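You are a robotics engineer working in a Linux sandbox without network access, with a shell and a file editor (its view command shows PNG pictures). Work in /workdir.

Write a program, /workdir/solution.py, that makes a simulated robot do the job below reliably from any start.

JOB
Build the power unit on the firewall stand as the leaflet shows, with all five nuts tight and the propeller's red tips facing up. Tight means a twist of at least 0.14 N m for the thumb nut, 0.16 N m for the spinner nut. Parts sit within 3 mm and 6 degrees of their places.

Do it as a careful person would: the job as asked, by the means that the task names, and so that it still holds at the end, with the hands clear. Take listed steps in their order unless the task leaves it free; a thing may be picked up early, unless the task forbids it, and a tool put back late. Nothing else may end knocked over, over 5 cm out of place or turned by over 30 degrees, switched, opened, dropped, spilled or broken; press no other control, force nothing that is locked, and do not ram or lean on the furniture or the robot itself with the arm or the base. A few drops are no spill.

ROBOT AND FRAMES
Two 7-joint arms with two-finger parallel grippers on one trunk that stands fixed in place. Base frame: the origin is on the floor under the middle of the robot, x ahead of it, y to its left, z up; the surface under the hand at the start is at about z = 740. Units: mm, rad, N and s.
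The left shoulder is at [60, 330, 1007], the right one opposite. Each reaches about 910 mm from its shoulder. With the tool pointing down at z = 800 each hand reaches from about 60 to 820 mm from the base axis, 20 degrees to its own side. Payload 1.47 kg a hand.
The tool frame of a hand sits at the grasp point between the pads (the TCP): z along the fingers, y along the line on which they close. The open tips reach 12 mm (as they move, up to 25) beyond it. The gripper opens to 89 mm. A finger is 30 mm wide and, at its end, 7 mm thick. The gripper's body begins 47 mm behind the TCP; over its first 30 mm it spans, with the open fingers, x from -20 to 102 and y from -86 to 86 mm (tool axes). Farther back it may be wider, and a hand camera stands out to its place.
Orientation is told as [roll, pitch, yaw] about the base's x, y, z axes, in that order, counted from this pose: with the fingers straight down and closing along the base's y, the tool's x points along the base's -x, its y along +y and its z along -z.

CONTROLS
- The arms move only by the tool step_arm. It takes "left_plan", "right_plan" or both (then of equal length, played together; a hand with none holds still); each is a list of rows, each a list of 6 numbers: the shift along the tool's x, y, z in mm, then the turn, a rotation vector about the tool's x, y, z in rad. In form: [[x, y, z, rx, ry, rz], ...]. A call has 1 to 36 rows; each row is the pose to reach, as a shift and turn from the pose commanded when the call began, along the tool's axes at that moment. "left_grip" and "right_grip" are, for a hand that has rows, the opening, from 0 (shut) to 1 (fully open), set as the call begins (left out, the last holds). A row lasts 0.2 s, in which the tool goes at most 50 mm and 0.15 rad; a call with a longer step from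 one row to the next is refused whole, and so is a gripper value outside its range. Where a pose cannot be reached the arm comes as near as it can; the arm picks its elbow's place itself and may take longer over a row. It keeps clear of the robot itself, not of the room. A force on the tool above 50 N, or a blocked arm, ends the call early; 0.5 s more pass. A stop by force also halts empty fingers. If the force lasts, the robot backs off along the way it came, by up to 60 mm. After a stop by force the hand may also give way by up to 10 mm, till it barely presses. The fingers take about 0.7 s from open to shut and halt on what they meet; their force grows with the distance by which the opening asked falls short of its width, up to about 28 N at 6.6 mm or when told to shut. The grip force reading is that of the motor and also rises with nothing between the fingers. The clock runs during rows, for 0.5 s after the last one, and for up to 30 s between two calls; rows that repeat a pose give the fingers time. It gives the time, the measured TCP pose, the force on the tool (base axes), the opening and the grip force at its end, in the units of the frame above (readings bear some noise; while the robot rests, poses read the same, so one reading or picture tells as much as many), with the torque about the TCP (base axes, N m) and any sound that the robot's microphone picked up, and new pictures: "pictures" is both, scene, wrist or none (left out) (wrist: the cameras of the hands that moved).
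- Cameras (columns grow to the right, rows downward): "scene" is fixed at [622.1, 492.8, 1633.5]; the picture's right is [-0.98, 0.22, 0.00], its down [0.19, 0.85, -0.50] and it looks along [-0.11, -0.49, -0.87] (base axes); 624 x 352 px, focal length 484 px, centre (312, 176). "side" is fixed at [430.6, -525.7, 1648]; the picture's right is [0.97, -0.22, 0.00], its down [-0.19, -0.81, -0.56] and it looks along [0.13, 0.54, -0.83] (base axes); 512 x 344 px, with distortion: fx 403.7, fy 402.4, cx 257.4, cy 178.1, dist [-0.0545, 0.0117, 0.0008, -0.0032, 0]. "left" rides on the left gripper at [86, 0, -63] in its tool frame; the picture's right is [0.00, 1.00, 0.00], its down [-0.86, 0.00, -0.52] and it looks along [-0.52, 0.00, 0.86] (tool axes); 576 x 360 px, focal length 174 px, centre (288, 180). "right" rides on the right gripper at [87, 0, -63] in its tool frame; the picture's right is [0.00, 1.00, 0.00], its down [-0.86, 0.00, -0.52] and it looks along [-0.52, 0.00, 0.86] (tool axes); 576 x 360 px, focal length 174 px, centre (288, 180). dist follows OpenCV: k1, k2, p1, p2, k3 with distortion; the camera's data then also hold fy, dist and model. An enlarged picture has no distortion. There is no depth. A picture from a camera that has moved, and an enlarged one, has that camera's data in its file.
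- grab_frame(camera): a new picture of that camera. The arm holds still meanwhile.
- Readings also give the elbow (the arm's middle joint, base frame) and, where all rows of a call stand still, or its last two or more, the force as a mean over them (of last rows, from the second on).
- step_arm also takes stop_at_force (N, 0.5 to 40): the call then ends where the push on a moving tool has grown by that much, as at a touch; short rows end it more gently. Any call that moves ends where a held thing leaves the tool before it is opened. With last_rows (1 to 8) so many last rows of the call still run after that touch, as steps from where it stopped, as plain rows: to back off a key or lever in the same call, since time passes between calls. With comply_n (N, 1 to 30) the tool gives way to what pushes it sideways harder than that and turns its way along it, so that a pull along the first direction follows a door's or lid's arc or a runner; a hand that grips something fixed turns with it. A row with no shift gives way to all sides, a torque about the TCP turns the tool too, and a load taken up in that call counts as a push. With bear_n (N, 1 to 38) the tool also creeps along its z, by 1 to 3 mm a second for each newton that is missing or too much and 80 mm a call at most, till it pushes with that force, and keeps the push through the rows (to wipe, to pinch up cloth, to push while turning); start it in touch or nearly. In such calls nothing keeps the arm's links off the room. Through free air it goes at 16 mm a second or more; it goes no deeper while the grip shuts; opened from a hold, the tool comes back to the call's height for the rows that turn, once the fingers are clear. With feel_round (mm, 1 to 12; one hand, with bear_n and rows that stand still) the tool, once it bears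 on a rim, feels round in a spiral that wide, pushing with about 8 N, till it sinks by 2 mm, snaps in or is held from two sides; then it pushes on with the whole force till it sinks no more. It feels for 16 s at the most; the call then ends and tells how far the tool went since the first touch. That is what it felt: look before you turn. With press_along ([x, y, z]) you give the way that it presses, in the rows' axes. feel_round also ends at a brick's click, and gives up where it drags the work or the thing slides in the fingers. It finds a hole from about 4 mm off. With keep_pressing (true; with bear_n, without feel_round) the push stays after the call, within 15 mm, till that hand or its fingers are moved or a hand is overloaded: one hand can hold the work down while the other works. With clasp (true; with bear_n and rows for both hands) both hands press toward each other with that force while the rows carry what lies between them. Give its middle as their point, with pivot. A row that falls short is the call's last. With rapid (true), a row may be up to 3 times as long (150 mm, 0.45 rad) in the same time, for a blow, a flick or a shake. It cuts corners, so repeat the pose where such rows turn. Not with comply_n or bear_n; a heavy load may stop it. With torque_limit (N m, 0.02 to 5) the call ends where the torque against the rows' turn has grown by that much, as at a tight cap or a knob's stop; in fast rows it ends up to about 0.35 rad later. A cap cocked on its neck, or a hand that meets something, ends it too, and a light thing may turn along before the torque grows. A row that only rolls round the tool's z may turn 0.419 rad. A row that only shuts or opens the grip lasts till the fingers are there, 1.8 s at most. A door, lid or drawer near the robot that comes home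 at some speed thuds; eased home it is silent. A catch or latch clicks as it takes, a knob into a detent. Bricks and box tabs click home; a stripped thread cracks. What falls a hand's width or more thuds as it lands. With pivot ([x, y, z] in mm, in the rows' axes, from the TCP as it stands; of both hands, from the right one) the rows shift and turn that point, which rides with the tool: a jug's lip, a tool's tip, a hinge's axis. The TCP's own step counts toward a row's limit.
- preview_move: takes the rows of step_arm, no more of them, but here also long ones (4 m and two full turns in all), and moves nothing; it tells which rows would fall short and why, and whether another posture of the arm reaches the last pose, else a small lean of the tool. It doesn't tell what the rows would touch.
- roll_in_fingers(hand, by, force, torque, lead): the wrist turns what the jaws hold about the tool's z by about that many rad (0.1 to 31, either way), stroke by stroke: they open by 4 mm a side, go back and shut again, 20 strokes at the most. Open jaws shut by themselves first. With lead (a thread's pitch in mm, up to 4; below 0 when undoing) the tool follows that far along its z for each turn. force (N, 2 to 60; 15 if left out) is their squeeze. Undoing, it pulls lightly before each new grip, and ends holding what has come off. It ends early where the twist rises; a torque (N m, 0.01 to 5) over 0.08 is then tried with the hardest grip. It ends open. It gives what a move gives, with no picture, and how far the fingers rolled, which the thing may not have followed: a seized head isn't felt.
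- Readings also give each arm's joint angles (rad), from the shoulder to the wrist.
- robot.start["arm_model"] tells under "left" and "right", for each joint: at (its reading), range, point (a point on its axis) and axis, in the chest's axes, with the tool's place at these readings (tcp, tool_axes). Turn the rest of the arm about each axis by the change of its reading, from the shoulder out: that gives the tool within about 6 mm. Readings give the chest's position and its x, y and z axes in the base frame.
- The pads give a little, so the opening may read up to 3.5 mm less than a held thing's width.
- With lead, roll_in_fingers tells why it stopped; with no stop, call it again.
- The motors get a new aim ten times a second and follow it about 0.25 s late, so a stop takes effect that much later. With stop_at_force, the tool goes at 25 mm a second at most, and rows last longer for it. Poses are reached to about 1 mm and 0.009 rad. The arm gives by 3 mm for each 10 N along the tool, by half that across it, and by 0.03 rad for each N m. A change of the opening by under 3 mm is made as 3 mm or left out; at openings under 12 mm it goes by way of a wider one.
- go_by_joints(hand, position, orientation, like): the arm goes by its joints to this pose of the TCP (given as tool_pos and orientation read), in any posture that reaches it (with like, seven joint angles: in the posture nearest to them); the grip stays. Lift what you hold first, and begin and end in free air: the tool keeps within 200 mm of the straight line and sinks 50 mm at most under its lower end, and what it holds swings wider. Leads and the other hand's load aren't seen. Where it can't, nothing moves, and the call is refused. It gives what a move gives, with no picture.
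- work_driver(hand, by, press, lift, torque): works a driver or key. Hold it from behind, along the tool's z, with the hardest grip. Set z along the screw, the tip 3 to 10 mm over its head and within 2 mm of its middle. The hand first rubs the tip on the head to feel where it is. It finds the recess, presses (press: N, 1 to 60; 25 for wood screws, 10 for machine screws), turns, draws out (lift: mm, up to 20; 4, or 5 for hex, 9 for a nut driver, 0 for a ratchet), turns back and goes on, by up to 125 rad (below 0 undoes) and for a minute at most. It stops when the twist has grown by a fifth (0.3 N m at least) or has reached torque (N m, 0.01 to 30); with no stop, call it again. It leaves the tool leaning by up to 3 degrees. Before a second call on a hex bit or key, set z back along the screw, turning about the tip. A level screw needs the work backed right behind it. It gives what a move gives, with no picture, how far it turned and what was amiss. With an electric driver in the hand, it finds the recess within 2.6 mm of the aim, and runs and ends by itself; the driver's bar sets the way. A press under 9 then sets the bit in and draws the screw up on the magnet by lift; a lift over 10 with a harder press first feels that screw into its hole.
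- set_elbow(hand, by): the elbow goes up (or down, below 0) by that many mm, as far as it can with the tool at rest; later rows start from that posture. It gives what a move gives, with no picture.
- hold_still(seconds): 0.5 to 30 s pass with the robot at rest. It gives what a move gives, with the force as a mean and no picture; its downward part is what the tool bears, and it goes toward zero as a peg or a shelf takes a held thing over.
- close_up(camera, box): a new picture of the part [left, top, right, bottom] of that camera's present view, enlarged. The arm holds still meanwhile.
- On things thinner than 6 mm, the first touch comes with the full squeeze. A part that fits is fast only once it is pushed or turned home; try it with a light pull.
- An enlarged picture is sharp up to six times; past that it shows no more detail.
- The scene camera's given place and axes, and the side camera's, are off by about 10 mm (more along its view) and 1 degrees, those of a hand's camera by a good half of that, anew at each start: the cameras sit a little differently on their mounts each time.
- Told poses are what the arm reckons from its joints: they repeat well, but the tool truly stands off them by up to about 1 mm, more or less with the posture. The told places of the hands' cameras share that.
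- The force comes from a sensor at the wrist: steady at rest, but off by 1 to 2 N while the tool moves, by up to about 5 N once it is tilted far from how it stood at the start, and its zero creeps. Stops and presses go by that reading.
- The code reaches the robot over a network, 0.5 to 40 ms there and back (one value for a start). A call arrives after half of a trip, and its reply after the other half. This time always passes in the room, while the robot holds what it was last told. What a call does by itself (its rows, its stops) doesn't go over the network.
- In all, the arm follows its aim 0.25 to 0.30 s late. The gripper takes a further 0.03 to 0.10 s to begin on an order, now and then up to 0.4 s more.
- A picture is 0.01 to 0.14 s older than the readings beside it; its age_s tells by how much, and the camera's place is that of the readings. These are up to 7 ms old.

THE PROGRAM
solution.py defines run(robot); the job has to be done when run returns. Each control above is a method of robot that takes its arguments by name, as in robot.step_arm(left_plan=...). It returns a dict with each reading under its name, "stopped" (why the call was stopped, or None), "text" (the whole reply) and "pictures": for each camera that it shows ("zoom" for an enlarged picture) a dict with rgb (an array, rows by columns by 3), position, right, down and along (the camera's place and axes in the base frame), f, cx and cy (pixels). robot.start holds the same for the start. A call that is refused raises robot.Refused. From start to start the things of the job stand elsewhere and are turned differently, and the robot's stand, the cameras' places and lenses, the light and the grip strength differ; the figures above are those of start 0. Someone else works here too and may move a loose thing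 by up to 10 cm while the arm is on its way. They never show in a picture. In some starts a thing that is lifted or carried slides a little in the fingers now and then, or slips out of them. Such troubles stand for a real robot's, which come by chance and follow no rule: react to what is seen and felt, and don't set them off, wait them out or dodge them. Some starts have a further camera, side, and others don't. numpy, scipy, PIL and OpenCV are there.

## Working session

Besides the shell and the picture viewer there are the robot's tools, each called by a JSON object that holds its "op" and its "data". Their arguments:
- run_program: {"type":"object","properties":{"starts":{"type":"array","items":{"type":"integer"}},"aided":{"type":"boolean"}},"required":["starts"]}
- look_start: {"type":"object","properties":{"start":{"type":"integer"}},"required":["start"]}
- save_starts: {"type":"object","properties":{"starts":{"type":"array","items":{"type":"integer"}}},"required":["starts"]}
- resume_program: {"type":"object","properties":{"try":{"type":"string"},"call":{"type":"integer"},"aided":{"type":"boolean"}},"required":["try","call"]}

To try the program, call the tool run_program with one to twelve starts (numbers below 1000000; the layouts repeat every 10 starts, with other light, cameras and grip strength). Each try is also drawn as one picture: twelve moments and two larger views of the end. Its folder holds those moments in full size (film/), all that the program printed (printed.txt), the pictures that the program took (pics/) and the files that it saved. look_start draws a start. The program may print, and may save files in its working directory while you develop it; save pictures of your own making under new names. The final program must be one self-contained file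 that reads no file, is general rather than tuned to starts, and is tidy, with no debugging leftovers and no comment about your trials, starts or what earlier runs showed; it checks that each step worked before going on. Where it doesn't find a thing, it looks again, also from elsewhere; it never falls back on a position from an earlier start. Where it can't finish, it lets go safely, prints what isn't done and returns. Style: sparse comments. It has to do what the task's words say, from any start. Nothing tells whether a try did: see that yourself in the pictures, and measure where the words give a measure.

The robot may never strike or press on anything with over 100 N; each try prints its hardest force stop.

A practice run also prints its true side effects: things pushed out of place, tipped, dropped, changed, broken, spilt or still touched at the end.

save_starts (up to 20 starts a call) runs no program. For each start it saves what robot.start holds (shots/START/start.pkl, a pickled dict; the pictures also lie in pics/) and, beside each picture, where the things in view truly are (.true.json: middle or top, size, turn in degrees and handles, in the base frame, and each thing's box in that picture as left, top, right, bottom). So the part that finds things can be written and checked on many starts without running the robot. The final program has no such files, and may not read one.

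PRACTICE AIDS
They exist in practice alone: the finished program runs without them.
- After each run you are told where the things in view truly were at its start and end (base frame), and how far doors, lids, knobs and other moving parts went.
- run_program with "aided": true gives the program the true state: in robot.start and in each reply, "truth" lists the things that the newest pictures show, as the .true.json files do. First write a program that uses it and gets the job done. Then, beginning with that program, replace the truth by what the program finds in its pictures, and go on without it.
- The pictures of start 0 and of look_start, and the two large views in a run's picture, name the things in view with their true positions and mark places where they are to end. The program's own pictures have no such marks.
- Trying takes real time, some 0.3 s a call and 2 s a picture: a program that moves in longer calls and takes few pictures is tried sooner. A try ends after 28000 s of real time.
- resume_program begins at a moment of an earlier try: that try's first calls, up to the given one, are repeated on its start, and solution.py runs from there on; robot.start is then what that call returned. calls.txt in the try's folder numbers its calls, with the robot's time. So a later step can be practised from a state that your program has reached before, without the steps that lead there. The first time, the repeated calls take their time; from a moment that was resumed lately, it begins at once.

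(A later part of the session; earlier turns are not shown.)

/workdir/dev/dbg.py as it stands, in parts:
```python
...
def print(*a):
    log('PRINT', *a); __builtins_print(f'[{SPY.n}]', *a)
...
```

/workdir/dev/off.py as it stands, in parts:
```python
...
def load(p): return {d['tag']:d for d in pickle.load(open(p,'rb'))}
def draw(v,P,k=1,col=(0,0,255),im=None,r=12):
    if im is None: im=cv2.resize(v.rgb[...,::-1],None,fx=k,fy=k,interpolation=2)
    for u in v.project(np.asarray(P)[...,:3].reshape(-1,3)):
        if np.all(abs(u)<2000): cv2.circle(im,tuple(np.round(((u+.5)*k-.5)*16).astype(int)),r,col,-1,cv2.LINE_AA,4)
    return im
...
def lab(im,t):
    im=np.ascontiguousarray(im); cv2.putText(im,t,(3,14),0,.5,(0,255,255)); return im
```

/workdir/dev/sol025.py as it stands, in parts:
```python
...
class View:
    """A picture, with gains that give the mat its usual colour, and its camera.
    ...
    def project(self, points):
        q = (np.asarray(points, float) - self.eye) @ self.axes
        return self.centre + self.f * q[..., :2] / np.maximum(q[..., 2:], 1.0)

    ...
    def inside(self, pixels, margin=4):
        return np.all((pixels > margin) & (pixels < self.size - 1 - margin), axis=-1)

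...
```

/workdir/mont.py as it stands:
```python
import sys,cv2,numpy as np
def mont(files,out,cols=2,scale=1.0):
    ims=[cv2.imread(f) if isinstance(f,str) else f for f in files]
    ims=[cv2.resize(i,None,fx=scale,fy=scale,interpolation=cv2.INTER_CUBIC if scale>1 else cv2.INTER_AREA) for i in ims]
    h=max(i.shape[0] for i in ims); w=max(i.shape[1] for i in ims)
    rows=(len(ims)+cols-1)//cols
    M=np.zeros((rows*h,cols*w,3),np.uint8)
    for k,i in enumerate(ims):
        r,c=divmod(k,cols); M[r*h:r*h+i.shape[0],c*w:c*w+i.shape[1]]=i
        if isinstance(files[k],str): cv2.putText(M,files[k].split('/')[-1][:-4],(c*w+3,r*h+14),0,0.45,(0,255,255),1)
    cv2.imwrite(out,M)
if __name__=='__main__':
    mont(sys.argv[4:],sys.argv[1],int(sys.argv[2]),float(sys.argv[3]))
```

```bash
cd /workdir/dev; cat p7_grip.py
```

```text
# ---------------------------------------------------------------- grips

LEANS = (0.0, 0.2, 0.35, 0.5, 0.7, 0.9)
ALL_YAWS = np.radians(np.arange(0, 360, 10))
RISES = {"controller": 6.5, "standoff": 10.0, "motor": 26.0, "nut": 2.0, "driver": 2.0, "propeller": 1.0,
         "washer": -2.0, "spinner": 2.5}
END_RISES = {"nut": 10.0, "driver": 10.0, "standoff": 1.5}  # for a lying part that is taken by its ends
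OVERLAPS = {"standoff": 5.5, "nut": 4.5, "driver": 4.0, "propeller": 6.0}
CORNER_REACH = {"standoff": 9.0, "spinner": 9.0, "nut": 12.5, "driver": 12.0}
COWL_WIDTH = 86.0
RIGHTING_LEANS = {"nut": (0.0, -0.15), "driver": (0.0, -0.15), "standoff": (-0.2,), "spinner": (-0.45, -0.35)}
RIGHTED_LEAN = 1.1


class Grip:
    """A part between the fingers of a hand at pose: its foot and axes in the tool frame."""

    def __init__(self, hand, part, pose, width):
        self.hand, self.part, self.start, self.width = hand, part, pose, width
        self.firm, self.loose = (FULL_OPEN, width - 22) if part.kind == "cowl" else (0.0, width + 12)
        self.way_in, self.way_out = UP, 0 * UP
        self.record(pose)

    def record(self, pose):
        axes = tool_axes(*pose[3:])
        self.foot, self.axes = axes.T @ (self.part.foot - pose[:3]), axes.T @ self.part.axes

    def follow(self, pose):
        """Puts the part where it is with the hand at pose."""
        axes = tool_axes(*pose[3:])
        self.part.foot, self.part.axes = pose[:3] + axes @ self.foot, axes @ self.axes

    def holds(self):
        return not self.hand.lost_hold and (self.part.kind == "cowl" or -4.5 < self.hand.opening - self.width < 2.5)

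    def foot_height(self):
        return (self.hand.tcp + self.hand.axes @ self.foot)[2]

    def upright_lean(self):
        return np.arctan2(self.axes[0, 2], -self.axes[2, 2])

    def turn(self, lean):
        """The part's yaw less the hand's."""
        return bearing(tool_axes(0, lean) @ self.axes[:, 1]) - np.pi / 2

    def pose(self, foot, yaw, lean):
        return np.r_[foot - tool_axes(yaw, lean) @ self.foot, yaw, lean]

    def resting(self, spot, yaw, lean):
        """The pose at which the part touches the table at spot, or else the fingers nearly do."""
        axes = tool_axes(yaw, lean)
        body = (BODIES[self.part.kind] @ self.axes.T + self.foot) @ axes.T
        fingers = np.vstack([hand_shape(self.width), hand_shape(self.loose)]) @ axes[2]
        lowest = min(body[:, 2].min(), (axes @ self.foot)[2], fingers.min() - 1)
        return np.r_[at_height(spot - body.mean(axis=0), TABLE - lowest), yaw, lean]

    def load(self):
        """Points on the held part, in the tool frame."""
        self.follow(self.hand.pose)
        points = np.vstack([solid.points() for solid in self.part.solids()])
        return ((self.part.points() if self.part.lying else points) - self.hand.tcp) @ self.hand.axes


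def pinch(hand, part, yaw, lean, width, anchor, low, along, shallow=False):
    """The grip whose fingertips pass over anchor, along mm off their middle, and come down to z = low.

    A shallow grip only just overlaps the part, and the fingers open less for it.
    """
    z = low + 15 * abs(np.sin(lean)) + along * np.sin(lean)
    if shallow:
        z = max(z, part.top - OVERLAPS[part.kind])
    tcp = at_height(anchor, z) - tool_axes(yaw, lean) @ [along, 0, tip_depth(width)]
    grip = Grip(hand, part, np.r_[tcp, yaw, lean], width)
    grip.loose -= 4 * shallow
    return [grip] if z < part.top - min(3.4, part.height / 2.1) else []


def carrying_grips(hand, part, lean, cramped=False):
    """The grips with one lean; the cramped ones are many more, and less sure."""
    alongs = (-13, -9, -4, 0, 4, 9, 13) if cramped else [-min(30 * lean, CORNER_REACH.get(part.kind, 0))]
    if part.kind == "washer" and lean > 0 and not cramped:
        alongs = [-12]
    grips = []
    if part.kind == "cowl":
        for yaw in ALL_YAWS if lean > 0.3 else ():
            tcp = part.foot + 87 * UP - tool_axes(yaw, lean)[:, 2] * (tip_depth(COWL_WIDTH) - 12 - 20 * lean)
            grips.append(Grip(hand, part, np.r_[tcp, yaw, lean], COWL_WIDTH))
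    elif part.lying:
        bottom, anchor = part.points()[:, 2].min(), part.foot + min(part.height / 2, 12) * part.axes[:, 2]
        for yaw, along in itertools.product(part.yaw + np.array([0, np.pi]), alongs):
            grips += pinch(hand, part, yaw, lean, 2 * part.radius, anchor, bottom + 1.5, along)
            if part.kind in END_RISES:
                low = bottom + END_RISES[part.kind]
                grips += pinch(hand, part, yaw + np.pi / 2, lean, part.height, anchor, low, along)
    else:
        yaws = np.r_[ALL_YAWS, ALL_YAWS + 0.087] if cramped else ALL_YAWS
        yaws = part.yaw + np.array([0, np.pi]) if part.kind in ("controller", "propeller") else yaws
        width = 54.0 if part.kind == "controller" else 2 * part.radius
        low = max(part.foot[2] + RISES[part.kind], TABLE + 1)
        for yaw, along in itertools.product(yaws, alongs):
            grips += pinch(hand, part, yaw, lean, width, part.foot, low, along, cramped and part.kind in OVERLAPS)
    return grips


def righting_grips(hand, part, ends):
    """Grips on a lying part from which raising the camera's side stands it on an end: 1 its foot, -1 its top."""
    low, ways = part.points()[:, 2].min() + 1.5, np.outer(ends, part.axes[:, 2])
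    return [grip for way, lean in itertools.product(ways, RIGHTING_LEANS[part.kind])
            for grip in pinch(hand, part, bearing(way) + np.pi, lean, 2 * part.radius,
                              part.middle + (13 - part.height / 2) * way, low, 0.0)]


def laying_grips(hand, nut):
    """Grips on an upright nut from which raising the camera's side lays it down."""
    return [grip for yaw in ALL_YAWS for grip in pinch(hand, nut, yaw, -0.35, 2 * nut.radius, nut.foot, TABLE + 1, -3)]


# ---------------------------------------------------------------- taking and setting down

class Handler(Looker):
    def __init__(self, robot):
        super().__init__(robot)
        self.held, self.tried = None, {hand: np.zeros((0, 5)) for hand in self.hands}

    def remember(self, hand, pose):
        self.tried[hand] = np.vstack([self.tried[hand], pose])

    def repeats(self, hand, pose):
        """How often the hand has gripped in much the same way at the same place."""
        change = self.tried[hand] - pose
        change[:, 3] = wrap(change[:, 3])
        return np.all(np.abs(change) < [12, 12, 12, 0.5, 0.12], axis=1).sum()

    def ease(self, hand, pose, back, opening, solids):
        """How comfortably the hand gets from back mm away to a pose; None if it does not."""
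        shape = hand_shape(opening)
        if clearance(shape @ tool_axes(*pose[3:]).T + pose[:3], solids, self.stand) < 0.5:
            return None
        count = int(np.linalg.norm(back) / 30) + 2
        slack, clear = self.margin(hand, [lifted(pose, t * back + 4 * UP) for t in np.linspace(1, 0, count)],
                                   shape, solids)
        if slack < 4 or clear < 1.5:
            return None
        return min(slack, 30) / 6 + min(clear, 9) - 1.5 * abs(wrap(pose[3] - hand.outward(pose[:3]))) - 3 * abs(pose[4])

    def way_out(self, part):
        """The shortest level shift after which nothing hangs over the part."""
        overhead = [solid for solid in self.solids(part) if solid.low > part.top - 2]
        column = np.vstack([part.points()[::3] + z * UP for z in range(0, 70, 10)])
        shifts = sorted(level_grid(20, 4), key=np.linalg.norm)
        return next((s for s in shifts if clearance(column + s, overhead, self.stand) > 2), shifts[0])

    def ease_of_taking(self, grip, solids, way_out):
        """Also settles from where the hand comes: from above or, failing that, along its fingers."""
        hand, axes = grip.hand, tool_axes(*grip.start[3:])
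        rise = grip.part.top + 20 - (hand_shape(grip.loose) @ axes[2]).min() - grip.start[2]
        for cost, way in enumerate((UP, -axes[:, 2])):
            grip.way_in, grip.way_out = way * rise / way[2], way_out
            score = self.ease(hand, grip.start, grip.way_in, grip.loose, solids)
            if score is not None and (not way_out.any() or self.ease(
                    hand, lifted(grip.start, way_out), grip.way_in, grip.width, solids) is not None):
                return score - cost - 4 * self.repeats(hand, grip.start)
        return None

    def feasible(self, part, grips):
        """Those of the grips that the hands can get to, the easiest first."""
        solids, way_out = self.solids(part), self.way_out(part)
        rated = [(self.ease_of_taking(grip, solids, way_out), grip) for grip in grips]
        return [grip for _, grip in sorted((r for r in rated if r[0] is not None), key=lambda r: -r[0])]

    def ways_down(self, grip, lean):
        """Poses that set the gripped part on a free spot of the table, the easiest first."""
        hand, solids = grip.hand, self.solids(grip.part)
        span = grip.foot + np.outer(np.linspace(-140, 140, 29), grip.axes[:, 0]) * (grip.part.kind == "propeller")
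        spots = level_grid(260, 15) + self.on_stand(-260, 0, TABLE + 3)
        spots = spots[(self.from_stand(spots)[:, 0] > -400) & (spots[:, 0] > 340)]
        space = np.min([solid.distance(spots) for solid in solids[1:]], axis=0) - grip.part.radius
        merit = np.minimum(space, 75) - 0.1 * np.linalg.norm(spots[:, :2] - [440, 40 * hand.side], axis=1)
        for _ in range(4):
            spot = spots[np.argmax(merit - 1000 * (space < 25))]
            merit[np.linalg.norm(spots - spot, axis=1) < 80] -= 500
            poses = [grip.resting(spot, yaw, lean) for yaw in ALL_YAWS[::2]]
            rated = [(self.ease(hand, pose, 40 * UP, grip.loose, solids), pose) for pose in poses
                     if clearance(span @ tool_axes(*pose[3:]).T + pose[:3], solids[1:], self.stand) > 15]
            yield from (pose for _, pose in sorted((r for r in rated if r[0] is not None), key=lambda r: -r[0]))

    def plan_carrying(self, part, grips, helps=None, lean=None):
        """One of the grips and a pose that put the part on a free spot, such that it helps; or None."""
        for grip in self.feasible(part, grips)[:6]:
            for pose in itertools.islice(self.ways_down(grip, lean or grip.start[4]), 24):
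                grip.follow(pose)
                part.settle()
                helped = helps is None or helps(part)
                grip.follow(grip.start)
                if helped:
                    return grip, pose
        return None

    def plan_righting(self, part, ends=None):
        ends = ends or ([1] if part.kind == "spinner" else [1, -1])
        grips = [grip for hand in self.hands for grip in righting_grips(hand, part, ends)]
        return self.plan_carrying(part, grips, lean=RIGHTED_LEAN)

    def plan_relay(self, part, helps=None):
        for cramped, leans in ((False, LEANS), (True, np.arange(-0.55, 1.2, 0.1))):
            grips = [grip for hand, lean in itertools.product(self.hands, leans)
                     for grip in carrying_grips(hand, part, lean, cramped)]
            plan = self.plan_carrying(part, grips, helps)
            if plan:
                return plan
        return None

    def lookout(self, grip, pose):
        """The lowest pose over the one given from which the camera has a clear view of the part."""
        hand, solids = grip.hand, self.solids(grip.part)[1:]
        for higher in (lifted(pose, rise * UP) for rise in range(0, 150, 20)):
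            eye = higher[:3] + tool_axes(*pose[3:]) @ hand.lens_place
            if (clearance(np.linspace(grip.part.middle, eye, 40)[8:], solids, self.stand) > 4
                    and hand.solve(higher) is not None):
                return higher
        return pose

    def sight(self, hand, part, within):
        """Measures a part anew from where the hand is; gives its likeness."""
        score = part.locate(hand.look(part.middle, part.frame + within), within, steps=8)
        if part.kind == "propeller":
            part.follow_blades(hand.look())
        return score

    def take(self, grip):
        hand, part, (yaw, lean) = grip.hand, grip.part, grip.start[3:]
        self.use(hand)
        self.remember(hand, grip.start)
        expected, expected_axes, expected_yaw = part.foot, part.axes, part.yaw
        for rise in (0, 50):
            over = lifted(grip.pose(expected, yaw, lean), grip.way_in + rise * UP)
            self.travel(hand, self.lookout(grip, over), grip.loose)
            score = self.sight(hand, part, 10)
            say("seen", part.kind, hand.name, grip.start, part.foot - expected, score, true_error(part))  #DBG
            if score > 0.4:
                break
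            part.foot, part.axes = expected, expected_axes
        else:
            raise Failed("it is no longer where it was seen")
        grip.start = grip.pose(part.foot, yaw + wrap(part.yaw - expected_yaw), lean)
        if apart(part.foot, expected) > 3.5 and self.ease(hand, grip.start, grip.way_in, grip.loose,
                                                          self.solids(part)) is None:
            raise Failed("it has been moved")
        hand.move(lifted(grip.start, grip.way_in), pace=10, stop_at_force=10)
        if not hand.stopped:
            hand.move(grip.start, pace=4, stop_at_force=6)
        if hand.tcp[2] > grip.start[2] + 2:
            say("down", hand.tcp - grip.start[:3], hand.stopped, hand.force)  #DBG
            raise Failed("the fingers met something")
        hand.grip(grip.firm)
        say("shut", hand.opening, hand.reading("grip_force"), hand.force)  #DBG
        if not grip.holds():
            raise Failed("the fingers missed it")
        grip.record(hand.pose)
        grip.foot[1] -= (grip.foot + grip.axes[:, 2] * part.height / 2)[1]
        self.parts.remove(part)
        self.held = grip
        self.lift(grip)

    def lift(self, grip):
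        """Takes the gripped part up; leaves it and goes out the way it came if the hand catches on something."""
        hand, part, start = grip.hand, grip.part, grip.hand.pose
        pegs = [solid.high - part.foot[2] for solid in self.solids() if solid.distance(part.middle[None])[0] < 0]
        rise = grip.way_in + 2 * UP if grip.way_in[:2].any() and not pegs else (max(pegs + [16]) + 6) * UP
        for step in [grip.way_out + 3 * UP] * int(grip.way_out.any()) + [rise]:
            hand.shift(step, **GENTLY)
            self.check(grip)
            if hand.stopped:
                say("lift", hand.tcp - start[:3], hand.force, hand.stopped)  #DBG
                hand.move(start, pace=4)
                hand.grip(grip.loose)
                self.held = None
                hand.move(lifted(grip.start, grip.way_in), **GENTLY)
                raise Failed("the hand caught on something")

    def check(self, grip):
        if not grip.holds():
            say("slip", grip.part.kind, grip.hand.pose, grip.hand.opening, grip.hand.stopped)  #DBG
            self.held = None
            raise Failed("it slipped out of the fingers")

    def release(self, grip):
        """Opens the fingers and lifts them just clear of the part."""
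        hand = grip.hand
        grip.follow(hand.pose)
        hand.grip(grip.loose)
        self.held = None
        tips = (hand_shape(grip.loose) @ hand.axes[2]).min() + hand.tcp[2]
        hand.shift((min(grip.part.top - tips, 35) + 6) * UP, pace=15)

    def set_down(self, grip, pose):
        hand, part = grip.hand, grip.part
        self.travel(hand, lifted(pose, 25 * UP), load=grip.load())
        self.check(grip)
        hand.move(lifted(pose, 6 * UP))
        hand.move(pose, pace=1, stop_at_force=3)
        self.release(grip)
        part.settle()
        say("set down", part.kind, pose, hand.stopped)  #DBG
        self.parts.append(part)

    def carry(self, grip, pose):
        self.take(grip)
        self.set_down(grip, pose)

    def turn_over(self, grip):
        """Sets a held nut down, lays it on its side and stands it on what was its top."""
        def onto_its_side(nut):
            grips = [grip for hand in self.hands for grip in laying_grips(hand, nut)]
            return self.plan_carrying(nut, grips, onto_its_top, RIGHTED_LEAN)

        def onto_its_top(nut):
            return self.plan_righting(nut, [-1])

        self.check(grip)
        self.let_go()
        for planner in (onto_its_side, onto_its_top):
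            plan = grip.part in self.parts and planner(grip.part)
            if not plan:
                raise Failed("it could not be turned over")
            self.carry(*plan)

    def let_go(self):
        """Ends whatever was going on: sets a held part down, and opens the fingers."""
        grip = self.held
        if grip is not None and grip.holds():
            for pose in itertools.islice(self.ways_down(grip, grip.start[4]), 3):
                with contextlib.suppress(Failed, self.robot.Refused):
                    self.set_down(grip, pose)
                if self.held is None or not grip.holds():
                    break
        if self.held is not None:
            if grip.holds():
                grip.hand.shift((TABLE - grip.foot_height()) * UP, pace=4, stop_at_force=4)
            self.release(grip)
```

```bash
cd /workdir; ls runs | tail -12; cat runs/025_start113/printed.txt; wc -l runs/025_start113/calls.txt; ls runs/025_start113/pics | tail -80 | tr '\n' ' '; cat dev/off.py
```

```text
023_start107
024_start107
025_start110
025_start111
025_start112
025_start113
025_start114
025_start115
025_start116
025_start117
025_start118
025_start119
making room: it slipped out of the fingers
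spinner nut: it slipped out of the fingers
spinner nut: it slipped out of the fingers
spinner nut: it slipped out of the fingers
The power unit is built and all five nuts are tight.
1168 runs/025_start113/calls.txt
927_zoom.json 927_zoom.png 928_zoom.json 928_zoom.png 929_zoom.json 929_zoom.png 932_zoom.json 932_zoom.png 933_zoom.json 933_zoom.png 934_zoom.json 934_zoom.png 935_zoom.json 935_zoom.png 938_zoom.json 938_zoom.png 939_zoom.json 939_zoom.png 940_zoom.json 940_zoom.png 941_zoom.json 941_zoom.png 944_zoom.json 944_zoom.png 945_zoom.json 945_zoom.png 946_zoom.json 946_zoom.png 947_zoom.json 947_zoom.png 950_zoom.json 950_zoom.png 951_zoom.json 951_zoom.png 952_zoom.json 952_zoom.png 953_zoom.json 953_zoom.png 956_zoom.json 956_zoom.png 957_zoom.json 957_zoom.png 958_zoom.json 958_zoom.png 959_zoom.json 959_zoom.png 965_zoom.json 965_zoom.png 966_zoom.json 966_zoom.png 967_zoom.json 967_zoom.png 968_zoom.json 968_zoom.png 971_zoom.json 971_zoom.png 972_zoom.json 972_zoom.png 973_zoom.json 973_zoom.png 974_zoom.json 974_zoom.png 977_zoom.json 977_zoom.png 978_zoom.json 978_zoom.png 979_zoom.json 979_zoom.png 980_zoom.json 980_zoom.png 983_zoom.json 983_zoom.png 984_zoom.json 984_zoom.png 985_zoom.json 985_zoom.png 986_zoom.json 986_zoom.png 989_zoom.json 989_zoom.png import sys,pickle,glob,json,os; sys.path[:0]=['/workdir','/workdir/dev']
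from mont import mont
for f in sorted(glob.glob("/workdir/dev/p[0-9]_*.py")): exec(compile(open(f).read(),f,'exec'))
np.set_printoptions(precision=2,suppress=True,linewidth=170)
def load(p): return {d['tag']:d for d in pickle.load(open(p,'rb'))}
def draw(v,P,k=1,col=(0,0,255),im=None,r=12):
    if im is None: im=cv2.resize(v.rgb[...,::-1],None,fx=k,fy=k,interpolation=2)
    for u in v.project(np.asarray(P)[...,:3].reshape(-1,3)):
        if np.all(abs(u)<2000): cv2.circle(im,tuple(np.round(((u+.5)*k-.5)*16).astype(int)),r,col,-1,cv2.LINE_AA,4)
    return im
def truth(s):
    th={}
    for f in glob.glob(f'/workdir/shots/{s%10}/pics/*.true.json'):
        for t in json.load(open(f))['things']: th[(t['name'],tuple(t['centre']))]=t
    return list(th.values())
def note(*a,**k): pass
def say(*a): print(*a)
def notes(run):
    N=pickle.load(open(f'/workdir/runs/{run}/notes.pkl','rb'))
    G={}
    for h in('left','right'):
        j=json.load(open(f'/workdir/runs/{run}/pics/000_{h}.json')); j['rgb']=cv2.imread(f'/workdir/runs/{run}/pics/000_{h}.png')[...,::-1]; G[h]=View(j,np.zeros(6)).gains
    M={d['hand']:d.get('mat') for d in N if 'hand' in d}
    for d in N:
        d['rgb']=cv2.imdecode(d['png'],1)
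        if 'gains' not in d: d['gains']=G[min(M,key=lambda h:np.abs(M[h]-d['mat']).max())]
        d['v']=View(d,d['mount'],d['gains'])
    return N
def lab(im,t):
    im=np.ascontiguousarray(im); cv2.putText(im,t,(3,14),0,.5,(0,255,255)); return im
```

```bash
cd /workdir; cat runs/025_start113/calls.txt | awk 'NR>=825' | cut -c1-130 | grep -v close_up | head -190; ls runs/025_start113
```

```text
825 1605.0 s step_arm
827 1606.2 s step_arm
828 1609.8 s step_arm
829 1610.5 s step_arm
830 1612.5 s step_arm
831 1614.4 s step_arm
832 1616.6 s go_by_joints
833 1617.5 s step_arm
835 1619.0 s step_arm
836 1620.0 s step_arm
837 1621.6 s step_arm
838 1625.7 s step_arm
839 1627.0 s go_by_joints
840 1629.2 s go_by_joints
841 1630.9 s step_arm
846 1632.8 s go_by_joints
847 1633.7 s step_arm
852 1635.5 s go_by_joints
853 1636.4 s step_arm
858 1638.2 s go_by_joints
859 1639.2 s step_arm
860 1641.8 s go_by_joints
861 1643.5 s step_arm
866 1645.3 s go_by_joints
867 1646.2 s step_arm
872 1648.1 s go_by_joints
873 1649.1 s step_arm
878 1659.5 s go_by_joints
879 1660.5 s step_arm
884 1663.1 s go_by_joints
885 1664.9 s step_arm
890 1667.4 s go_by_joints
891 1669.2 s step_arm
896 1671.2 s go_by_joints
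897 1672.1 s step_arm
902 1674.0 s go_by_joints
903 1674.9 s step_arm
904 1676.8 s go_by_joints
905 1677.8 s step_arm
910 1679.4 s go_by_joints
911 1680.4 s step_arm
916 1683.0 s go_by_joints
917 1684.8 s step_arm
922 1686.9 s go_by_joints
923 1687.9 s step_arm
928 1714.6 s go_by_joints
929 1715.6 s step_arm
931 1716.7 s step_arm
932 1720.1 s step_arm
933 1720.8 s step_arm
934 1722.8 s step_arm
935 1724.0 s step_arm
936 1725.3 s go_by_joints
937 1726.3 s step_arm
938 1727.2 s step_arm
939 1729.4 s step_arm
940 1730.7 s step_arm
941 1732.1 s step_arm
942 1733.5 s step_arm
943 1736.1 s go_by_joints
944 1737.1 s step_arm
946 1738.2 s step_arm
947 1741.6 s step_arm
948 1742.9 s step_arm
949 1744.9 s step_arm
950 1746.1 s step_arm
951 1748.6 s go_by_joints
952 1751.1 s go_by_joints
953 1752.1 s step_arm
954 1753.0 s step_arm
955 1755.0 s step_arm
956 1756.3 s step_arm
957 1757.7 s step_arm
958 1760.8 s step_arm
959 1765.7 s go_by_joints
960 1766.9 s step_arm
962 1767.9 s step_arm
963 1771.5 s step_arm
964 1772.4 s step_arm
965 1774.4 s step_arm
966 1776.2 s go_by_joints
967 1776.9 s step_arm
968 1778.3 s step_arm
969 1779.6 s step_arm
970 1781.6 s go_by_joints
971 1782.6 s step_arm
976 1784.2 s go_by_joints
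977 1785.2 s step_arm
982 1787.0 s go_by_joints
983 1788.0 s step_arm
988 1789.7 s go_by_joints
989 1790.7 s step_arm
990 1793.3 s go_by_joints
991 1795.0 s step_arm
996 1796.8 s go_by_joints
997 1797.8 s step_arm
1002 1799.6 s go_by_joints
1003 1800.6 s step_arm
1008 1810.6 s go_by_joints
1009 1811.5 s step_arm
1014 1814.2 s go_by_joints
1015 1815.9 s step_arm
1020 1817.6 s go_by_joints
1021 1818.6 s step_arm
1026 1820.5 s go_by_joints
1027 1821.5 s step_arm
1032 1823.3 s go_by_joints
1033 1824.2 s step_arm
1034 1826.1 s go_by_joints
1035 1827.1 s step_arm
1040 1829.5 s go_by_joints
1041 1831.2 s step_arm
1046 1833.1 s go_by_joints
1047 1834.0 s step_arm
1052 1836.0 s go_by_joints
1053 1837.0 s step_arm
1058 1856.9 s go_by_joints
1059 1857.8 s step_arm
1060 1859.7 s go_by_joints
1061 1860.9 s step_arm
1063 1862.0 s step_arm
1064 1865.3 s step_arm
1065 1866.1 s step_arm
1066 1868.1 s step_arm
1067 1869.3 s step_arm
1068 1871.7 s go_by_joints
1069 1874.0 s go_by_joints
1070 1875.0 s step_arm
1071 1875.9 s step_arm
1072 1878.0 s step_arm
1073 1879.3 s step_arm
1074 1880.7 s step_arm
1075 1883.8 s step_arm
1076 1887.6 s go_by_joints
1077 1888.5 s step_arm
1078 1890.6 s go_by_joints
1079 1891.6 s step_arm
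1081 1892.6 s step_arm
1082 1896.2 s step_arm
1083 1897.5 s step_arm
1084 1899.4 s step_arm
1085 1901.7 s go_by_joints
1086 1902.9 s step_arm
1088 1904.4 s step_arm
1089 1906.8 s step_arm
1090 1907.6 s step_arm
1091 1909.0 s step_arm
1092 1911.3 s step_arm
1093 1915.3 s go_by_joints
1094 1916.5 s step_arm
1095 1918.6 s step_arm
1096 1919.6 s step_arm
1097 1920.6 s step_arm
1098 1921.5 s step_arm
1099 1925.7 s step_arm
1100 1927.4 s step_arm
1101 1931.4 s step_arm
1102 1935.8 s step_arm
1103 1937.0 s step_arm
1104 1941.0 s step_arm
1105 1945.4 s step_arm
1106 1946.8 s step_arm
1107 1950.7 s step_arm
1108 1954.9 s step_arm
1109 1956.2 s step_arm
1110 1960.2 s step_arm
1111 1964.3 s step_arm
1112 1965.6 s step_arm
1113 1969.6 s step_arm
1114 1973.7 s step_arm
1115 1975.1 s step_arm
1116 1979.1 s step_arm
1117 1983.2 s step_arm
1118 1985.0 s step_arm
1119 1988.9 s step_arm
1120 1993.1 s step_arm
1121 1994.8 s step_arm
1122 1998.8 s step_arm
1123 2003.3 s step_arm
1124 2004.6 s step_arm
1125 2008.5 s step_arm
1126 2012.7 s step_arm
1127 2014.0 s step_arm
1128 2018.0 s step_arm
1129 2022.1 s step_arm
1130 2023.8 s step_arm
1131 2027.8 s step_arm
1132 2032.0 s step_arm
1133 2032.9 s step_arm
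1134 2036.9 s step_arm
calls.txt
film
film.png
pics
printed.txt
solution.py
```

```bash
cd /workdir/dev; cat p1_core.py p2_hand.py
```

```text
"""Builds the power unit on the firewall stand. Lengths in mm, angles in rad, base frame."""
import contextlib
import itertools

import cv2
import numpy as np
from scipy.spatial.transform import Rotation

TABLE = 740.0
UP = np.array([0.0, 0.0, 1.0])
STRAIGHT_DOWN = np.diag([-1.0, 1.0, -1.0])

# Heights on the stand.
PLATE_Z, LIP_Z, WALL_Z, STUD_Z, MOTOR_Z, NUT_Z = 752.0, 788.0, 796.0, 836.0, 821.0, 824.0
DRIVER_Z, COWL_TOP_Z, PROP_Z, WASHER_Z, SPINNER_Z, SHAFT_Z = 874.0, 876.0, 884.0, 896.0, 900.0, 914.0
STUD_CIRCLE = 60.0


class Failed(Exception):
    """A step did not work out."""


# ---------------------------------------------------------------- geometry

def rot(vector):
    return Rotation.from_rotvec(vector).as_matrix()


def rotvec(matrix):
    return Rotation.from_matrix(matrix).as_rotvec()


def rot_z(angle):
    c, s = np.cos(angle), np.sin(angle)
    return np.array([[c, -s, 0.0], [s, c, 0.0], [0.0, 0.0, 1.0]])


def rot_y(angle):
    c, s = np.cos(angle), np.sin(angle)
    return np.array([[c, 0.0, s], [0.0, 1.0, 0.0], [-s, 0.0, c]])


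def tool_axes(yaw, lean):
    """Fingers down, closing line level; a positive lean raises the camera's side."""
    return rot_z(yaw) @ rot_y(lean) @ STRAIGHT_DOWN


def wrap(angle, period=2 * np.pi):
    return (angle + period / 2) % period - period / 2


def heading(angle):
    return np.array([np.cos(angle), np.sin(angle), 0.0])


def bearing(vector):
    return np.arctan2(vector[1], vector[0])


def unit(vector):
    return vector / np.linalg.norm(vector, axis=-1, keepdims=True)


def at_height(point, z):
    return np.array([point[0], point[1], z], float)


def apart(a, b):
    return np.hypot(a[0] - b[0], a[1] - b[1])


def lifted(pose, by):
    return pose + np.r_[by, 0, 0]


def square_grid(half, step):
    ticks = np.arange(-half, half + step / 2, step)
    return np.stack(np.broadcast_arrays(ticks[:, None], ticks, 0.0), axis=-1)


def level_grid(half, step):
    return square_grid(half, step).reshape(-1, 3)


# ---------------------------------------------------------------- pictures and edge fitting

MAT = np.array([85, 100, 86], np.float32)
PAINTS = {  # tints, less that of the mat
    "mat": (0.0, 0.0), "grey": (0.15, 0.1), "slate": (0.04, 0.22), "blue": (-0.05, 0.45), "red": (1.2, 0.0),
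    "pale": (0.27, -0.15), "brown": (0.48, -0.24), "blade": (0.36, -0.36), "brass": (0.36, -0.75),
    "yellow": (0.4, -1.6)}
METALS = {"steel": ["grey"], "chrome": ["grey", "pale"]}


def tint(colours):
    """Log ratios of red and of blue to green."""
    logs = np.log(colours + 6.0)
    return logs[..., ::2] - logs[..., 1:2]


class View:
    """A picture, with gains that give the mat its usual colour, and its camera.

    mount is the camera's shift and turn from where it is told to be.
    """

    def __init__(self, picture, mount, gains=None):
        self.rgb = np.asarray(picture["rgb"])
        self.image = cv2.GaussianBlur(self.rgb.astype(np.float32), (0, 0), 0.8)
        self.size = np.array(self.rgb.shape[1::-1])
        self.f = picture["f"]
        self.centre = np.array([picture["cx"], picture["cy"]]) - 0.5
        self.told_eye = np.array(picture["position"], float)
        axes = np.column_stack([picture[k] for k in ("right", "down", "along")])
        self.told_axes = Rotation.from_matrix(axes).as_matrix()
        self.remount(mount)
        self.gains = MAT / self.mat_colour() if gains is None else gains
        self.image *= self.gains
        self.labels, self.masks = None, {}

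    def mat_colour(self):
        points = level_grid(300, 4) + [560, 0, TABLE]
        colours = self.colours(points[self.inside(self.project(points))])
        colours = colours[colours[:, 1] > 0.45 * np.median(colours[:, 1])]
        tints = tint(colours)
        rough = np.median(tints[tints[:, 0] < np.percentile(tints[:, 0], 25)], axis=0)
        return np.median(colours[np.linalg.norm(tints - rough, axis=1) < 0.08], axis=0)

    def paint(self, name):
        """Where the picture has one of the PAINTS or the light shade of one of the METALS."""
        if self.labels is None:
            tints, paints = tint(self.image) - tint(MAT), np.array(list(PAINTS.values()), np.float32)
            self.labels = np.argmax(tints @ paints.T - np.sum(paints ** 2, axis=1) / 2, axis=2).astype(np.uint8)
        if name not in self.masks:
            mask = np.isin(self.labels, [list(PAINTS).index(paint) for paint in METALS.get(name, [name])])
            if name in METALS:
                mask &= self.image[..., 1] > 42
            if name in ("steel", "chrome", "brass", "pale"):
                mask |= self.image[..., 1] > 238 * self.gains[1]  # glare
            self.masks[name] = mask * np.uint8(255)
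        return self.masks[name]

    def remount(self, mount):
        self.eye = self.told_eye + self.told_axes @ mount[:3]
        self.axes = self.told_axes @ rot(mount[3:6])

    def project(self, points):
        q = (np.asarray(points, float) - self.eye) @ self.axes
        return self.centre + self.f * q[..., :2] / np.maximum(q[..., 2:], 1.0)

    def on_level(self, pixels, z):
        pixels = (np.asarray(pixels, float) - self.centre) / self.f
        ray = np.concatenate([pixels, np.ones_like(pixels[..., :1])], -1) @ self.axes.T
        return self.eye + ray * (z - self.eye[2]) / ray[..., 2:]

    def scale(self, point):
        return self.f / max((point - self.eye) @ self.axes[:, 2], 1.0)

    def inside(self, pixels, margin=4):
        return np.all((pixels > margin) & (pixels < self.size - 1 - margin), axis=-1)

    def sample(self, pixels, paint=None):
        """The colours at pixels, or how much of a paint is there."""
        image = self.image if paint is None else self.paint(paint)
        grid = np.asarray(pixels, np.float32)
        flat = grid.reshape(1, -1, 2) if grid.ndim < 3 else grid
        values = cv2.remap(image, flat[..., 0], flat[..., 1], cv2.INTER_LINEAR, borderMode=cv2.BORDER_REPLICATE)
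        return values.reshape(grid.shape[:-1] + image.shape[2:]) / np.float32(1 if paint is None else 255)

    def colours(self, points):
        return self.sample(self.project(points))

    def blobs(self, paint, radius, centre, half):
        """The points of the level through centre where a paint makes a blob of about that radius, best first."""
        step = radius / 6
        points = square_grid(half, step) + centre
        pixels = self.project(points)
        mask = self.sample(pixels, paint) * self.inside(pixels, 1)
        score = spread_over(mask, disc(6)) - 0.7 * spread_over(mask, disc(11) - disc(8))
        peak = (score > 0.25) & (score == cv2.dilate(score, np.ones((13, 13))))
        return points[peak][np.argsort(-score[peak])]


def disc(radius):
    ticks = np.arange(-12, 13)
    return np.clip(radius + 0.5 - np.hypot(ticks[:, None], ticks), 0, 1).astype(np.float32)


def spread_over(image, kernel):
    return cv2.filter2D(image.astype(np.float32), -1, kernel / kernel.sum(), borderType=cv2.BORDER_CONSTANT)


def arc(centre, radius, count, middle=0.0, half=np.pi):
    """Outline samples as rows of point and tangent; the inside lies left of the tangent."""
    a = middle + half * (2 * (np.arange(count) + 0.5) / count - 1)
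    c, s = np.cos(a), np.sin(a)
    return np.column_stack([centre + radius * np.column_stack([c, s, 0 * a]), -s, c, 0 * a])


def line(start, end, count):
    start, end = np.asarray(start, float), np.asarray(end, float)
    t = (np.arange(count)[:, None] + 0.5) / count
    return np.hstack([start + t * (end - start), np.tile(unit(end - start), (count, 1))])


def flipped(outline):
    return outline * [1, 1, 1, -1, -1, -1]


def placed(outline, origin, axes):
    return np.hstack([outline[:, :3] @ axes.T + origin, outline[:, 3:] @ axes.T])


def outline_pixels(view, outline):
    """Where an outline lies in a picture: pixels, tangents and outward normals."""
    pixels = view.project(outline[:, :3])
    along = view.project(outline[:, :3] + 0.1 * outline[:, 3:]) - pixels
    along /= np.linalg.norm(along, axis=1, keepdims=True) + 1e-9
    return pixels, along, np.column_stack([-along[:, 1], along[:, 0]])


def find_edges(view, outline, reach, contrast=None):
    """The edge next to each sample. contrast: colour weights that grow from outside to inside."""
    pixels, along, normal = outline_pixels(view, outline)
    steps = np.arange(-reach - 1, reach + 1.01, 0.5)
    grid = pixels[:, None] + normal[:, None] * steps[:, None]
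    profile = sum(view.sample(grid + k * along[:, None]) for k in (-1.5, 0.0, 1.5)) / 3
    slope = profile[:, :-2] - profile[:, 2:]
    slope = np.linalg.norm(slope, axis=2) if contrast is None else np.maximum(slope @ contrast, 0)
    middle, steps = slope[:, 1:-1], steps[2:-2]
    peak = (middle >= slope[:, 2:]) & (middle > slope[:, :-2])
    best = np.argmax(peak * np.sqrt(middle) * np.exp(-0.5 * (steps / reach) ** 2), axis=1)
    rows = np.arange(len(pixels))
    a, b, c = (slope[rows, best + k] for k in range(3))
    offset = steps[best] + 0.5 * np.clip(0.5 * (a - c) / (a - 2 * b + c - 1e-9), -1, 1)
    good = peak[rows, best] & (b > 2.5) & view.inside(pixels)
    return pixels + normal * offset[:, None], normal, good * np.minimum(b / 8, 1.0)


def fit_outline(views, model, start, spread, reaches, contrast=None, tolerance=0.9):
    """Fits model(parameters, view) to the pictures' edges; spread is how far each parameter may be off.

    Gives the parameters and the share of the samples in view that lie on an edge.
    """
    start, spread = np.array(start, float), np.array(spread, float)
    x = np.zeros(len(start))
    for reach in reaches:
        edges = [find_edges(v, model(start + x * spread, v), reach, contrast) for v in views]
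        found, normal, trust = (np.concatenate(part) for part in zip(*edges))

        def misfit(x):
            pixels = [v.project(model(start + x * spread, v)[:, :3]) for v in views]
            return np.sum((np.concatenate(pixels) - found) * normal, axis=1)

        miss = misfit(x)
        slopes = np.column_stack([(misfit(x + 0.01 * e) - miss) / 0.01 for e in np.eye(len(x))])
        step = np.zeros(len(x))
        for width in reach * np.array([1.0, 0.6, 0.4, 0.25, 0.25, 0.25]):
            weight = trust / (1 + ((miss + slopes @ step) / width) ** 2) ** 2
            weighted = slopes.T * weight
            step = np.linalg.solve(weighted @ slopes + np.eye(len(x)), -weighted @ miss - x)
        x = x + step
    on_edge = (np.abs(misfit(x)) < tolerance) & (trust > 0)
    in_view = sum(v.inside(v.project(model(start + x * spread, v)[:, :3])).sum() for v in views)
    return start + x * spread, on_edge.sum() / max(in_view, 1)


def edge_scores(view, outline, shifts, gap, contrast=None):
    """How well an outline lies on edges at each of the shifts."""
    _, _, normal = outline_pixels(view, outline)
    pixels = view.project(outline[None, :, :3] + shifts[:, None])
    step = view.sample(pixels - gap * normal) - view.sample(pixels + gap * normal)
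    step = np.linalg.norm(step, axis=2) if contrast is None else np.maximum(step @ contrast, 0)
    return np.mean(step / (step + 15.0) * view.inside(pixels, 1), axis=1)


# ---------------------------------------------------------------- the hands

FULL_OPEN = 89.0
GENTLY = {"pace": 4, "stop_at_force": 12}


def tip_depth(opening):
    """How far the fingertips stand out beyond the TCP."""
    return np.sqrt(55.0 ** 2 - (opening / 2 - 9.0) ** 2) - 30.0


class Arm:
    """The kinematics of one arm."""

    def __init__(self, start, name):
        model, chest = start["arm_model"][name], np.array(start["chest position"])
        self.side = 1 if name == "left" else -1
        self.home, self.limits = np.array(model["at"]), np.array(model["range"]).T
        self.pivots, self.ways = np.array(model["point"]) + chest, unit(np.array(model["axis"]))
        self.tool = np.array(model["tcp"]) + chest, np.array(model["tool_axes"]).T
        self.shoulder = self.pivots[0]
        self.parking = self.shoulder + [330, 60 * self.side, 20]

    def frames(self, joints):
        """The TCP, the tool's axes, and a point on each joint's axis with its direction."""
        axes, origin, pivots, ways = np.eye(3), np.zeros(3), [], []
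        for pivot, way, turn in zip(self.pivots, self.ways, rot(self.ways * (joints - self.home)[:, None])):
            pivots.append(axes @ pivot + origin)
            ways.append(axes @ way)
            axes = axes @ turn
            origin = pivots[-1] - axes @ pivot
        return axes @ self.tool[0] + origin, axes @ self.tool[1], np.array(pivots), np.array(ways)

    def outward(self, point):
        """The yaw at which the camera is on the far side of point and the wrist's roll is centred."""
        return bearing(point - self.shoulder) + self.side * np.pi

    def solve(self, pose, joints=None):
        """The joints for a pose, nearest to those given or else with the elbow up; None if out of reach."""
        goal, free = tool_axes(*pose[3:]), np.ones(7)
        if np.linalg.norm(pose[:3] - 246.7 * goal[:, 2] - self.shoulder) > 722:
            return None
        if joints is None:
            free[2] = 0.0
            turn = wrap(pose[3] - self.outward(pose[:3]))
            joints = np.array([-self.side * bearing(pose[:3] - self.shoulder), 0.1, 0, 1.7, 0, 1.2, self.side * turn])
        for _ in range(20):
            tcp, axes, pivots, ways = self.frames(joints)
            error = np.r_[(pose[:3] - tcp) / 300, rotvec(goal @ axes.T)]
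            if np.abs(error).max() < 1e-3:
                return joints
            slopes = np.vstack([np.cross(ways, tcp - pivots).T / 300, ways.T]) * free
            step = slopes.T @ np.linalg.solve(slopes @ slopes.T + 1e-4 * np.eye(6), error)
            joints = np.clip(joints + step * min(1.0, 0.35 / np.abs(step).max()), *self.limits)
        return None

    def slack(self, joints, wrist):
        """How far the arm is from being stretched, straight at the wrist or at a joint's end, roughly in mm."""
        ends = min((joints - self.limits[0]).min(), (self.limits[1] - joints).min(), joints[5] - 0.08)
        return min(646.0 - np.linalg.norm(wrist - self.shoulder), 150 * (ends - 0.05))


class Hand(Arm):
    """An arm with its gripper and camera. A pose is x, y, z, yaw and lean."""

    def __init__(self, robot, name):
        super().__init__(robot.start, name)
        self.robot, self.name = robot, name
        self.mount, self.stand = np.zeros(6), None
        self.read(robot.start)
        self.lens = View(robot.start["pictures"][name], self.mount)
        self.lens_place = self.axes.T @ (self.lens.told_eye - self.tcp)
        self.lens_axes = self.axes.T @ self.lens.told_axes

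    def read(self, reply):
        self.reply, self.stopped = reply, reply["stopped"]
        self.tcp = np.array(self.reading("tool_pos"), float)
        self.axes = Rotation.from_euler("xyz", self.reading("orientation")).as_matrix() @ STRAIGHT_DOWN
        lean = np.arctan2(self.axes[2, 0], -self.axes[2, 2])
        self.pose = np.r_[self.tcp, bearing(self.axes[:, 1]) - np.pi / 2, lean]
        self.aim = self.tcp, self.axes
        self.joints = np.array(self.reading("joint angles"))
        self.opening = self.reading("opening")
        self.force = np.array(self.reading("force"), float)

    @property
    def lost_hold(self):
        return "left the tool" in (self.stopped or "")

    def reading(self, what):
        return self.reply[f"{self.name}_{what}"]

    def play(self, poses, opening=None, loaded=False, **options):
        """Rows count from the measured pose, which evens out the arm's errors, but under load from its last aim."""
        tcp, axes = self.aim if loaded else (self.tcp, self.axes)
        options[self.name + "_plan"] = [
            np.r_[axes.T @ (pose[:3] - tcp), rotvec(axes.T @ tool_axes(*pose[3:]))].tolist() for pose in poses]
        if opening is not None:
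            options[self.name + "_grip"] = float(np.clip(opening / FULL_OPEN, 0, 1))
        self.read(self.robot.step_arm(**options))
        if not self.stopped:
            self.aim = poses[-1][:3], tool_axes(*poses[-1][3:])

    def move(self, goal, opening=None, pace=42.0, **options):
        """Goes along a straight line, pace mm a row, with yaw and lean changing evenly."""
        way = goal - self.pose
        way[3] = wrap(way[3])
        count = int(np.ceil(max(np.linalg.norm(way[:3]) / pace, np.linalg.norm(way[3:]) / 0.135, 1)))
        poses = [self.pose + way * (i + 1) / count for i in range(count)]
        for first in range(0, count, 35):
            rows = poses[first:first + 35]
            self.play(rows + rows[-1:], opening, **options)
            if self.stopped:
                break

    def shift(self, by, opening=None, **options):
        self.move(self.pose + np.r_[by, 0, 0], opening, **options)

    def grip(self, opening):
        aim = self.aim
        self.play([self.pose], opening)
        self.aim = aim

    def swing(self, joints, splits=2):
        """Goes by the joints; in halves where the whole way is refused."""
        tcp, axes, _, _ = self.frames(joints)
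        angles = Rotation.from_matrix(axes @ STRAIGHT_DOWN).as_euler("xyz")
        try:
            self.read(self.robot.go_by_joints(hand=self.name, position=tcp.tolist(), orientation=angles.tolist(),
                                              like=joints.tolist()))
        except self.robot.Refused:
            say("refused", self.joints, joints)  #DBG
            if not splits:
                raise
            self.swing((self.joints + joints) / 2, splits - 1)
            if not self.stopped:
                self.swing(joints, splits - 1)

    def look(self, point=None, width=None):
        """A picture from the hand's camera, enlarged so that its height spans width around point."""
        if point is None:
            return View(self.robot.grab_frame(camera=self.name)["pictures"][self.name], self.mount, self.lens.gains)
        lens = self.lens
        lens.told_eye = self.tcp + self.axes @ self.lens_place
        lens.told_axes = self.axes @ self.lens_axes
        lens.remount(self.mount)
        half = lens.size / 2 / np.clip(lens.size[1] / (width * lens.scale(point)), 1.02, 6.0)
        middle = np.clip(lens.project(point), half, lens.size - half)
        box = [float(x) for x in np.r_[middle - half, middle + half]]
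        return View(self.robot.close_up(camera=self.name, box=box)["pictures"]["zoom"], self.mount, self.lens.gains)

    def panorama(self):
        """The view ahead of the fingers, put together from four enlarged pictures."""
        width, height = self.lens.size / 3
        tiles = [[self.robot.close_up(camera=self.name, box=[x * width, y * height, (x + 1) * width, (y + 1) * height])
                  ["pictures"]["zoom"] for x in (0.5, 1.5)] for y in (0, 1)]
        rgb = np.vstack([np.hstack([tile["rgb"] for tile in row]) for row in tiles])
        return View(dict(tiles[0][0], rgb=rgb), self.mount, self.lens.gains)
```

```bash
cd /workdir/dev; cat > t_113.py <<'E'
from off import *
import re
run='/workdir/runs/025_start113/pics/'
fs=sorted(glob.glob(run+'*.png'),key=lambda f:int(os.path.basename(f).split('_')[0]))
ims=[]
foot=np.array([690,-50,890.])
for f in fs:
    n=int(os.path.basename(f).split('_')[0])
    if n<830: continue
    try: j=json.load(open(f[:-4]+'.json'))
    except: continue
    j['rgb']=cv2.imread(f)[...,::-1]
    v=View(j,np.zeros(6),np.ones(3))
    P=foot+np.outer([-130,0,130],[1,0,0])
    ins=v.inside(v.project(P))
    if ins.sum()>=2 or (ins[1]):
        print(n,os.path.basename(f),ins,round(v.f))
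        if ins.sum()>=2: ims.append(lab(draw(v,foot+np.outer(np.arange(-135,136,5),[1,0,0]),r=20),str(n)))
print(len(ims))
mont(ims[:24],'/workdir/dev/m113.png',4)
E
python3 t_113.py; cat mont.py
```

```text
840 840_zoom.png [False  True False] 562
841 841_right.png [ True  True  True] 174
846 846_zoom.png [False  True False] 609
847 847_right.png [ True  True False] 174
859 859_zoom.png [False  True False] 803
864 864_zoom.png [False  True False] 813
892 892_zoom.png [ True  True False] 607
941 941_zoom.png [False  True False] 521
967 967_zoom.png [False  True False] 521
1074 1074_zoom.png [False  True False] 521
1099 1099_zoom.png [False  True False] 521
1150 1150_zoom.png [False  True False] 610
3cat: mont.py: No such file or directory
```

```bash
cd /workdir/dev; cat > t_113.py <<'E'
from off import *
run='/workdir/runs/025_start113/pics/'
ims=[]
foot=np.array([690,-50,890.])
for n in "841_right 846_zoom 847_right 859_zoom 864_zoom 892_zoom 941_zoom 967_zoom 1074_zoom 1099_zoom 1150_zoom".split():
    f=run+n+'.png'
    j=json.load(open(f[:-4]+'.json'))
    j['rgb']=cv2.imread(f)[...,::-1]
    v=View(j,np.zeros(6),np.ones(3))
    ims.append(lab(draw(v,foot+np.outer(np.arange(-135,136,5),[1,0,0]),r=20),str(n)))
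mont(ims[:24],'/workdir/dev/m113.png',3)
E
python3 t_113.py; ls /workdir/runs/025_start113/film; tail -36 /workdir/runs/025_start113/calls.txt | tr '\n' ';'
```

```text
00_0s.png
01_55s.png
02_122s.png
03_245s.png
04_343s.png
05_526s.png
06_725s.png
07_1046s.png
08_1225s.png
09_1511s.png
10_1766s.png
11_2125s.png
1133 2032.9 s step_arm;1134 2036.9 s step_arm;1135 2041.3 s step_arm;1136 2043.0 s step_arm;1137 2047.0 s step_arm;1138 2051.1 s step_arm;1139 2052.8 s step_arm;1140 2056.8 s step_arm;1141 2061.0 s step_arm;1142 2062.7 s step_arm;1143 2066.7 s step_arm;1144 2070.8 s step_arm;1145 2071.8 s step_arm;1146 2075.8 s step_arm;1147 2079.9 s step_arm;1148 2081.2 s step_arm;1149 2085.2 s step_arm;1150 2089.3 s step_arm;1151 2090.3 s step_arm;1152 2094.1 s step_arm;1153 2095.9 s step_arm;1154 2097.2 s step_arm;1155 2098.6 s step_arm;1156 2100.5 s step_arm;1157 2101.8 s step_arm;1158 2103.2 s step_arm;1159 2106.1 s step_arm;1160 2107.1 s step_arm;1161 2109.4 s step_arm;1162 2112.2 s step_arm;1163 2113.5 s step_arm;1164 2115.9 s step_arm;1165 2117.0 s step_arm;1166 2120.5 s step_arm;1167 2124.2 s go_by_joints;1168 2125.1 s step_arm;
```

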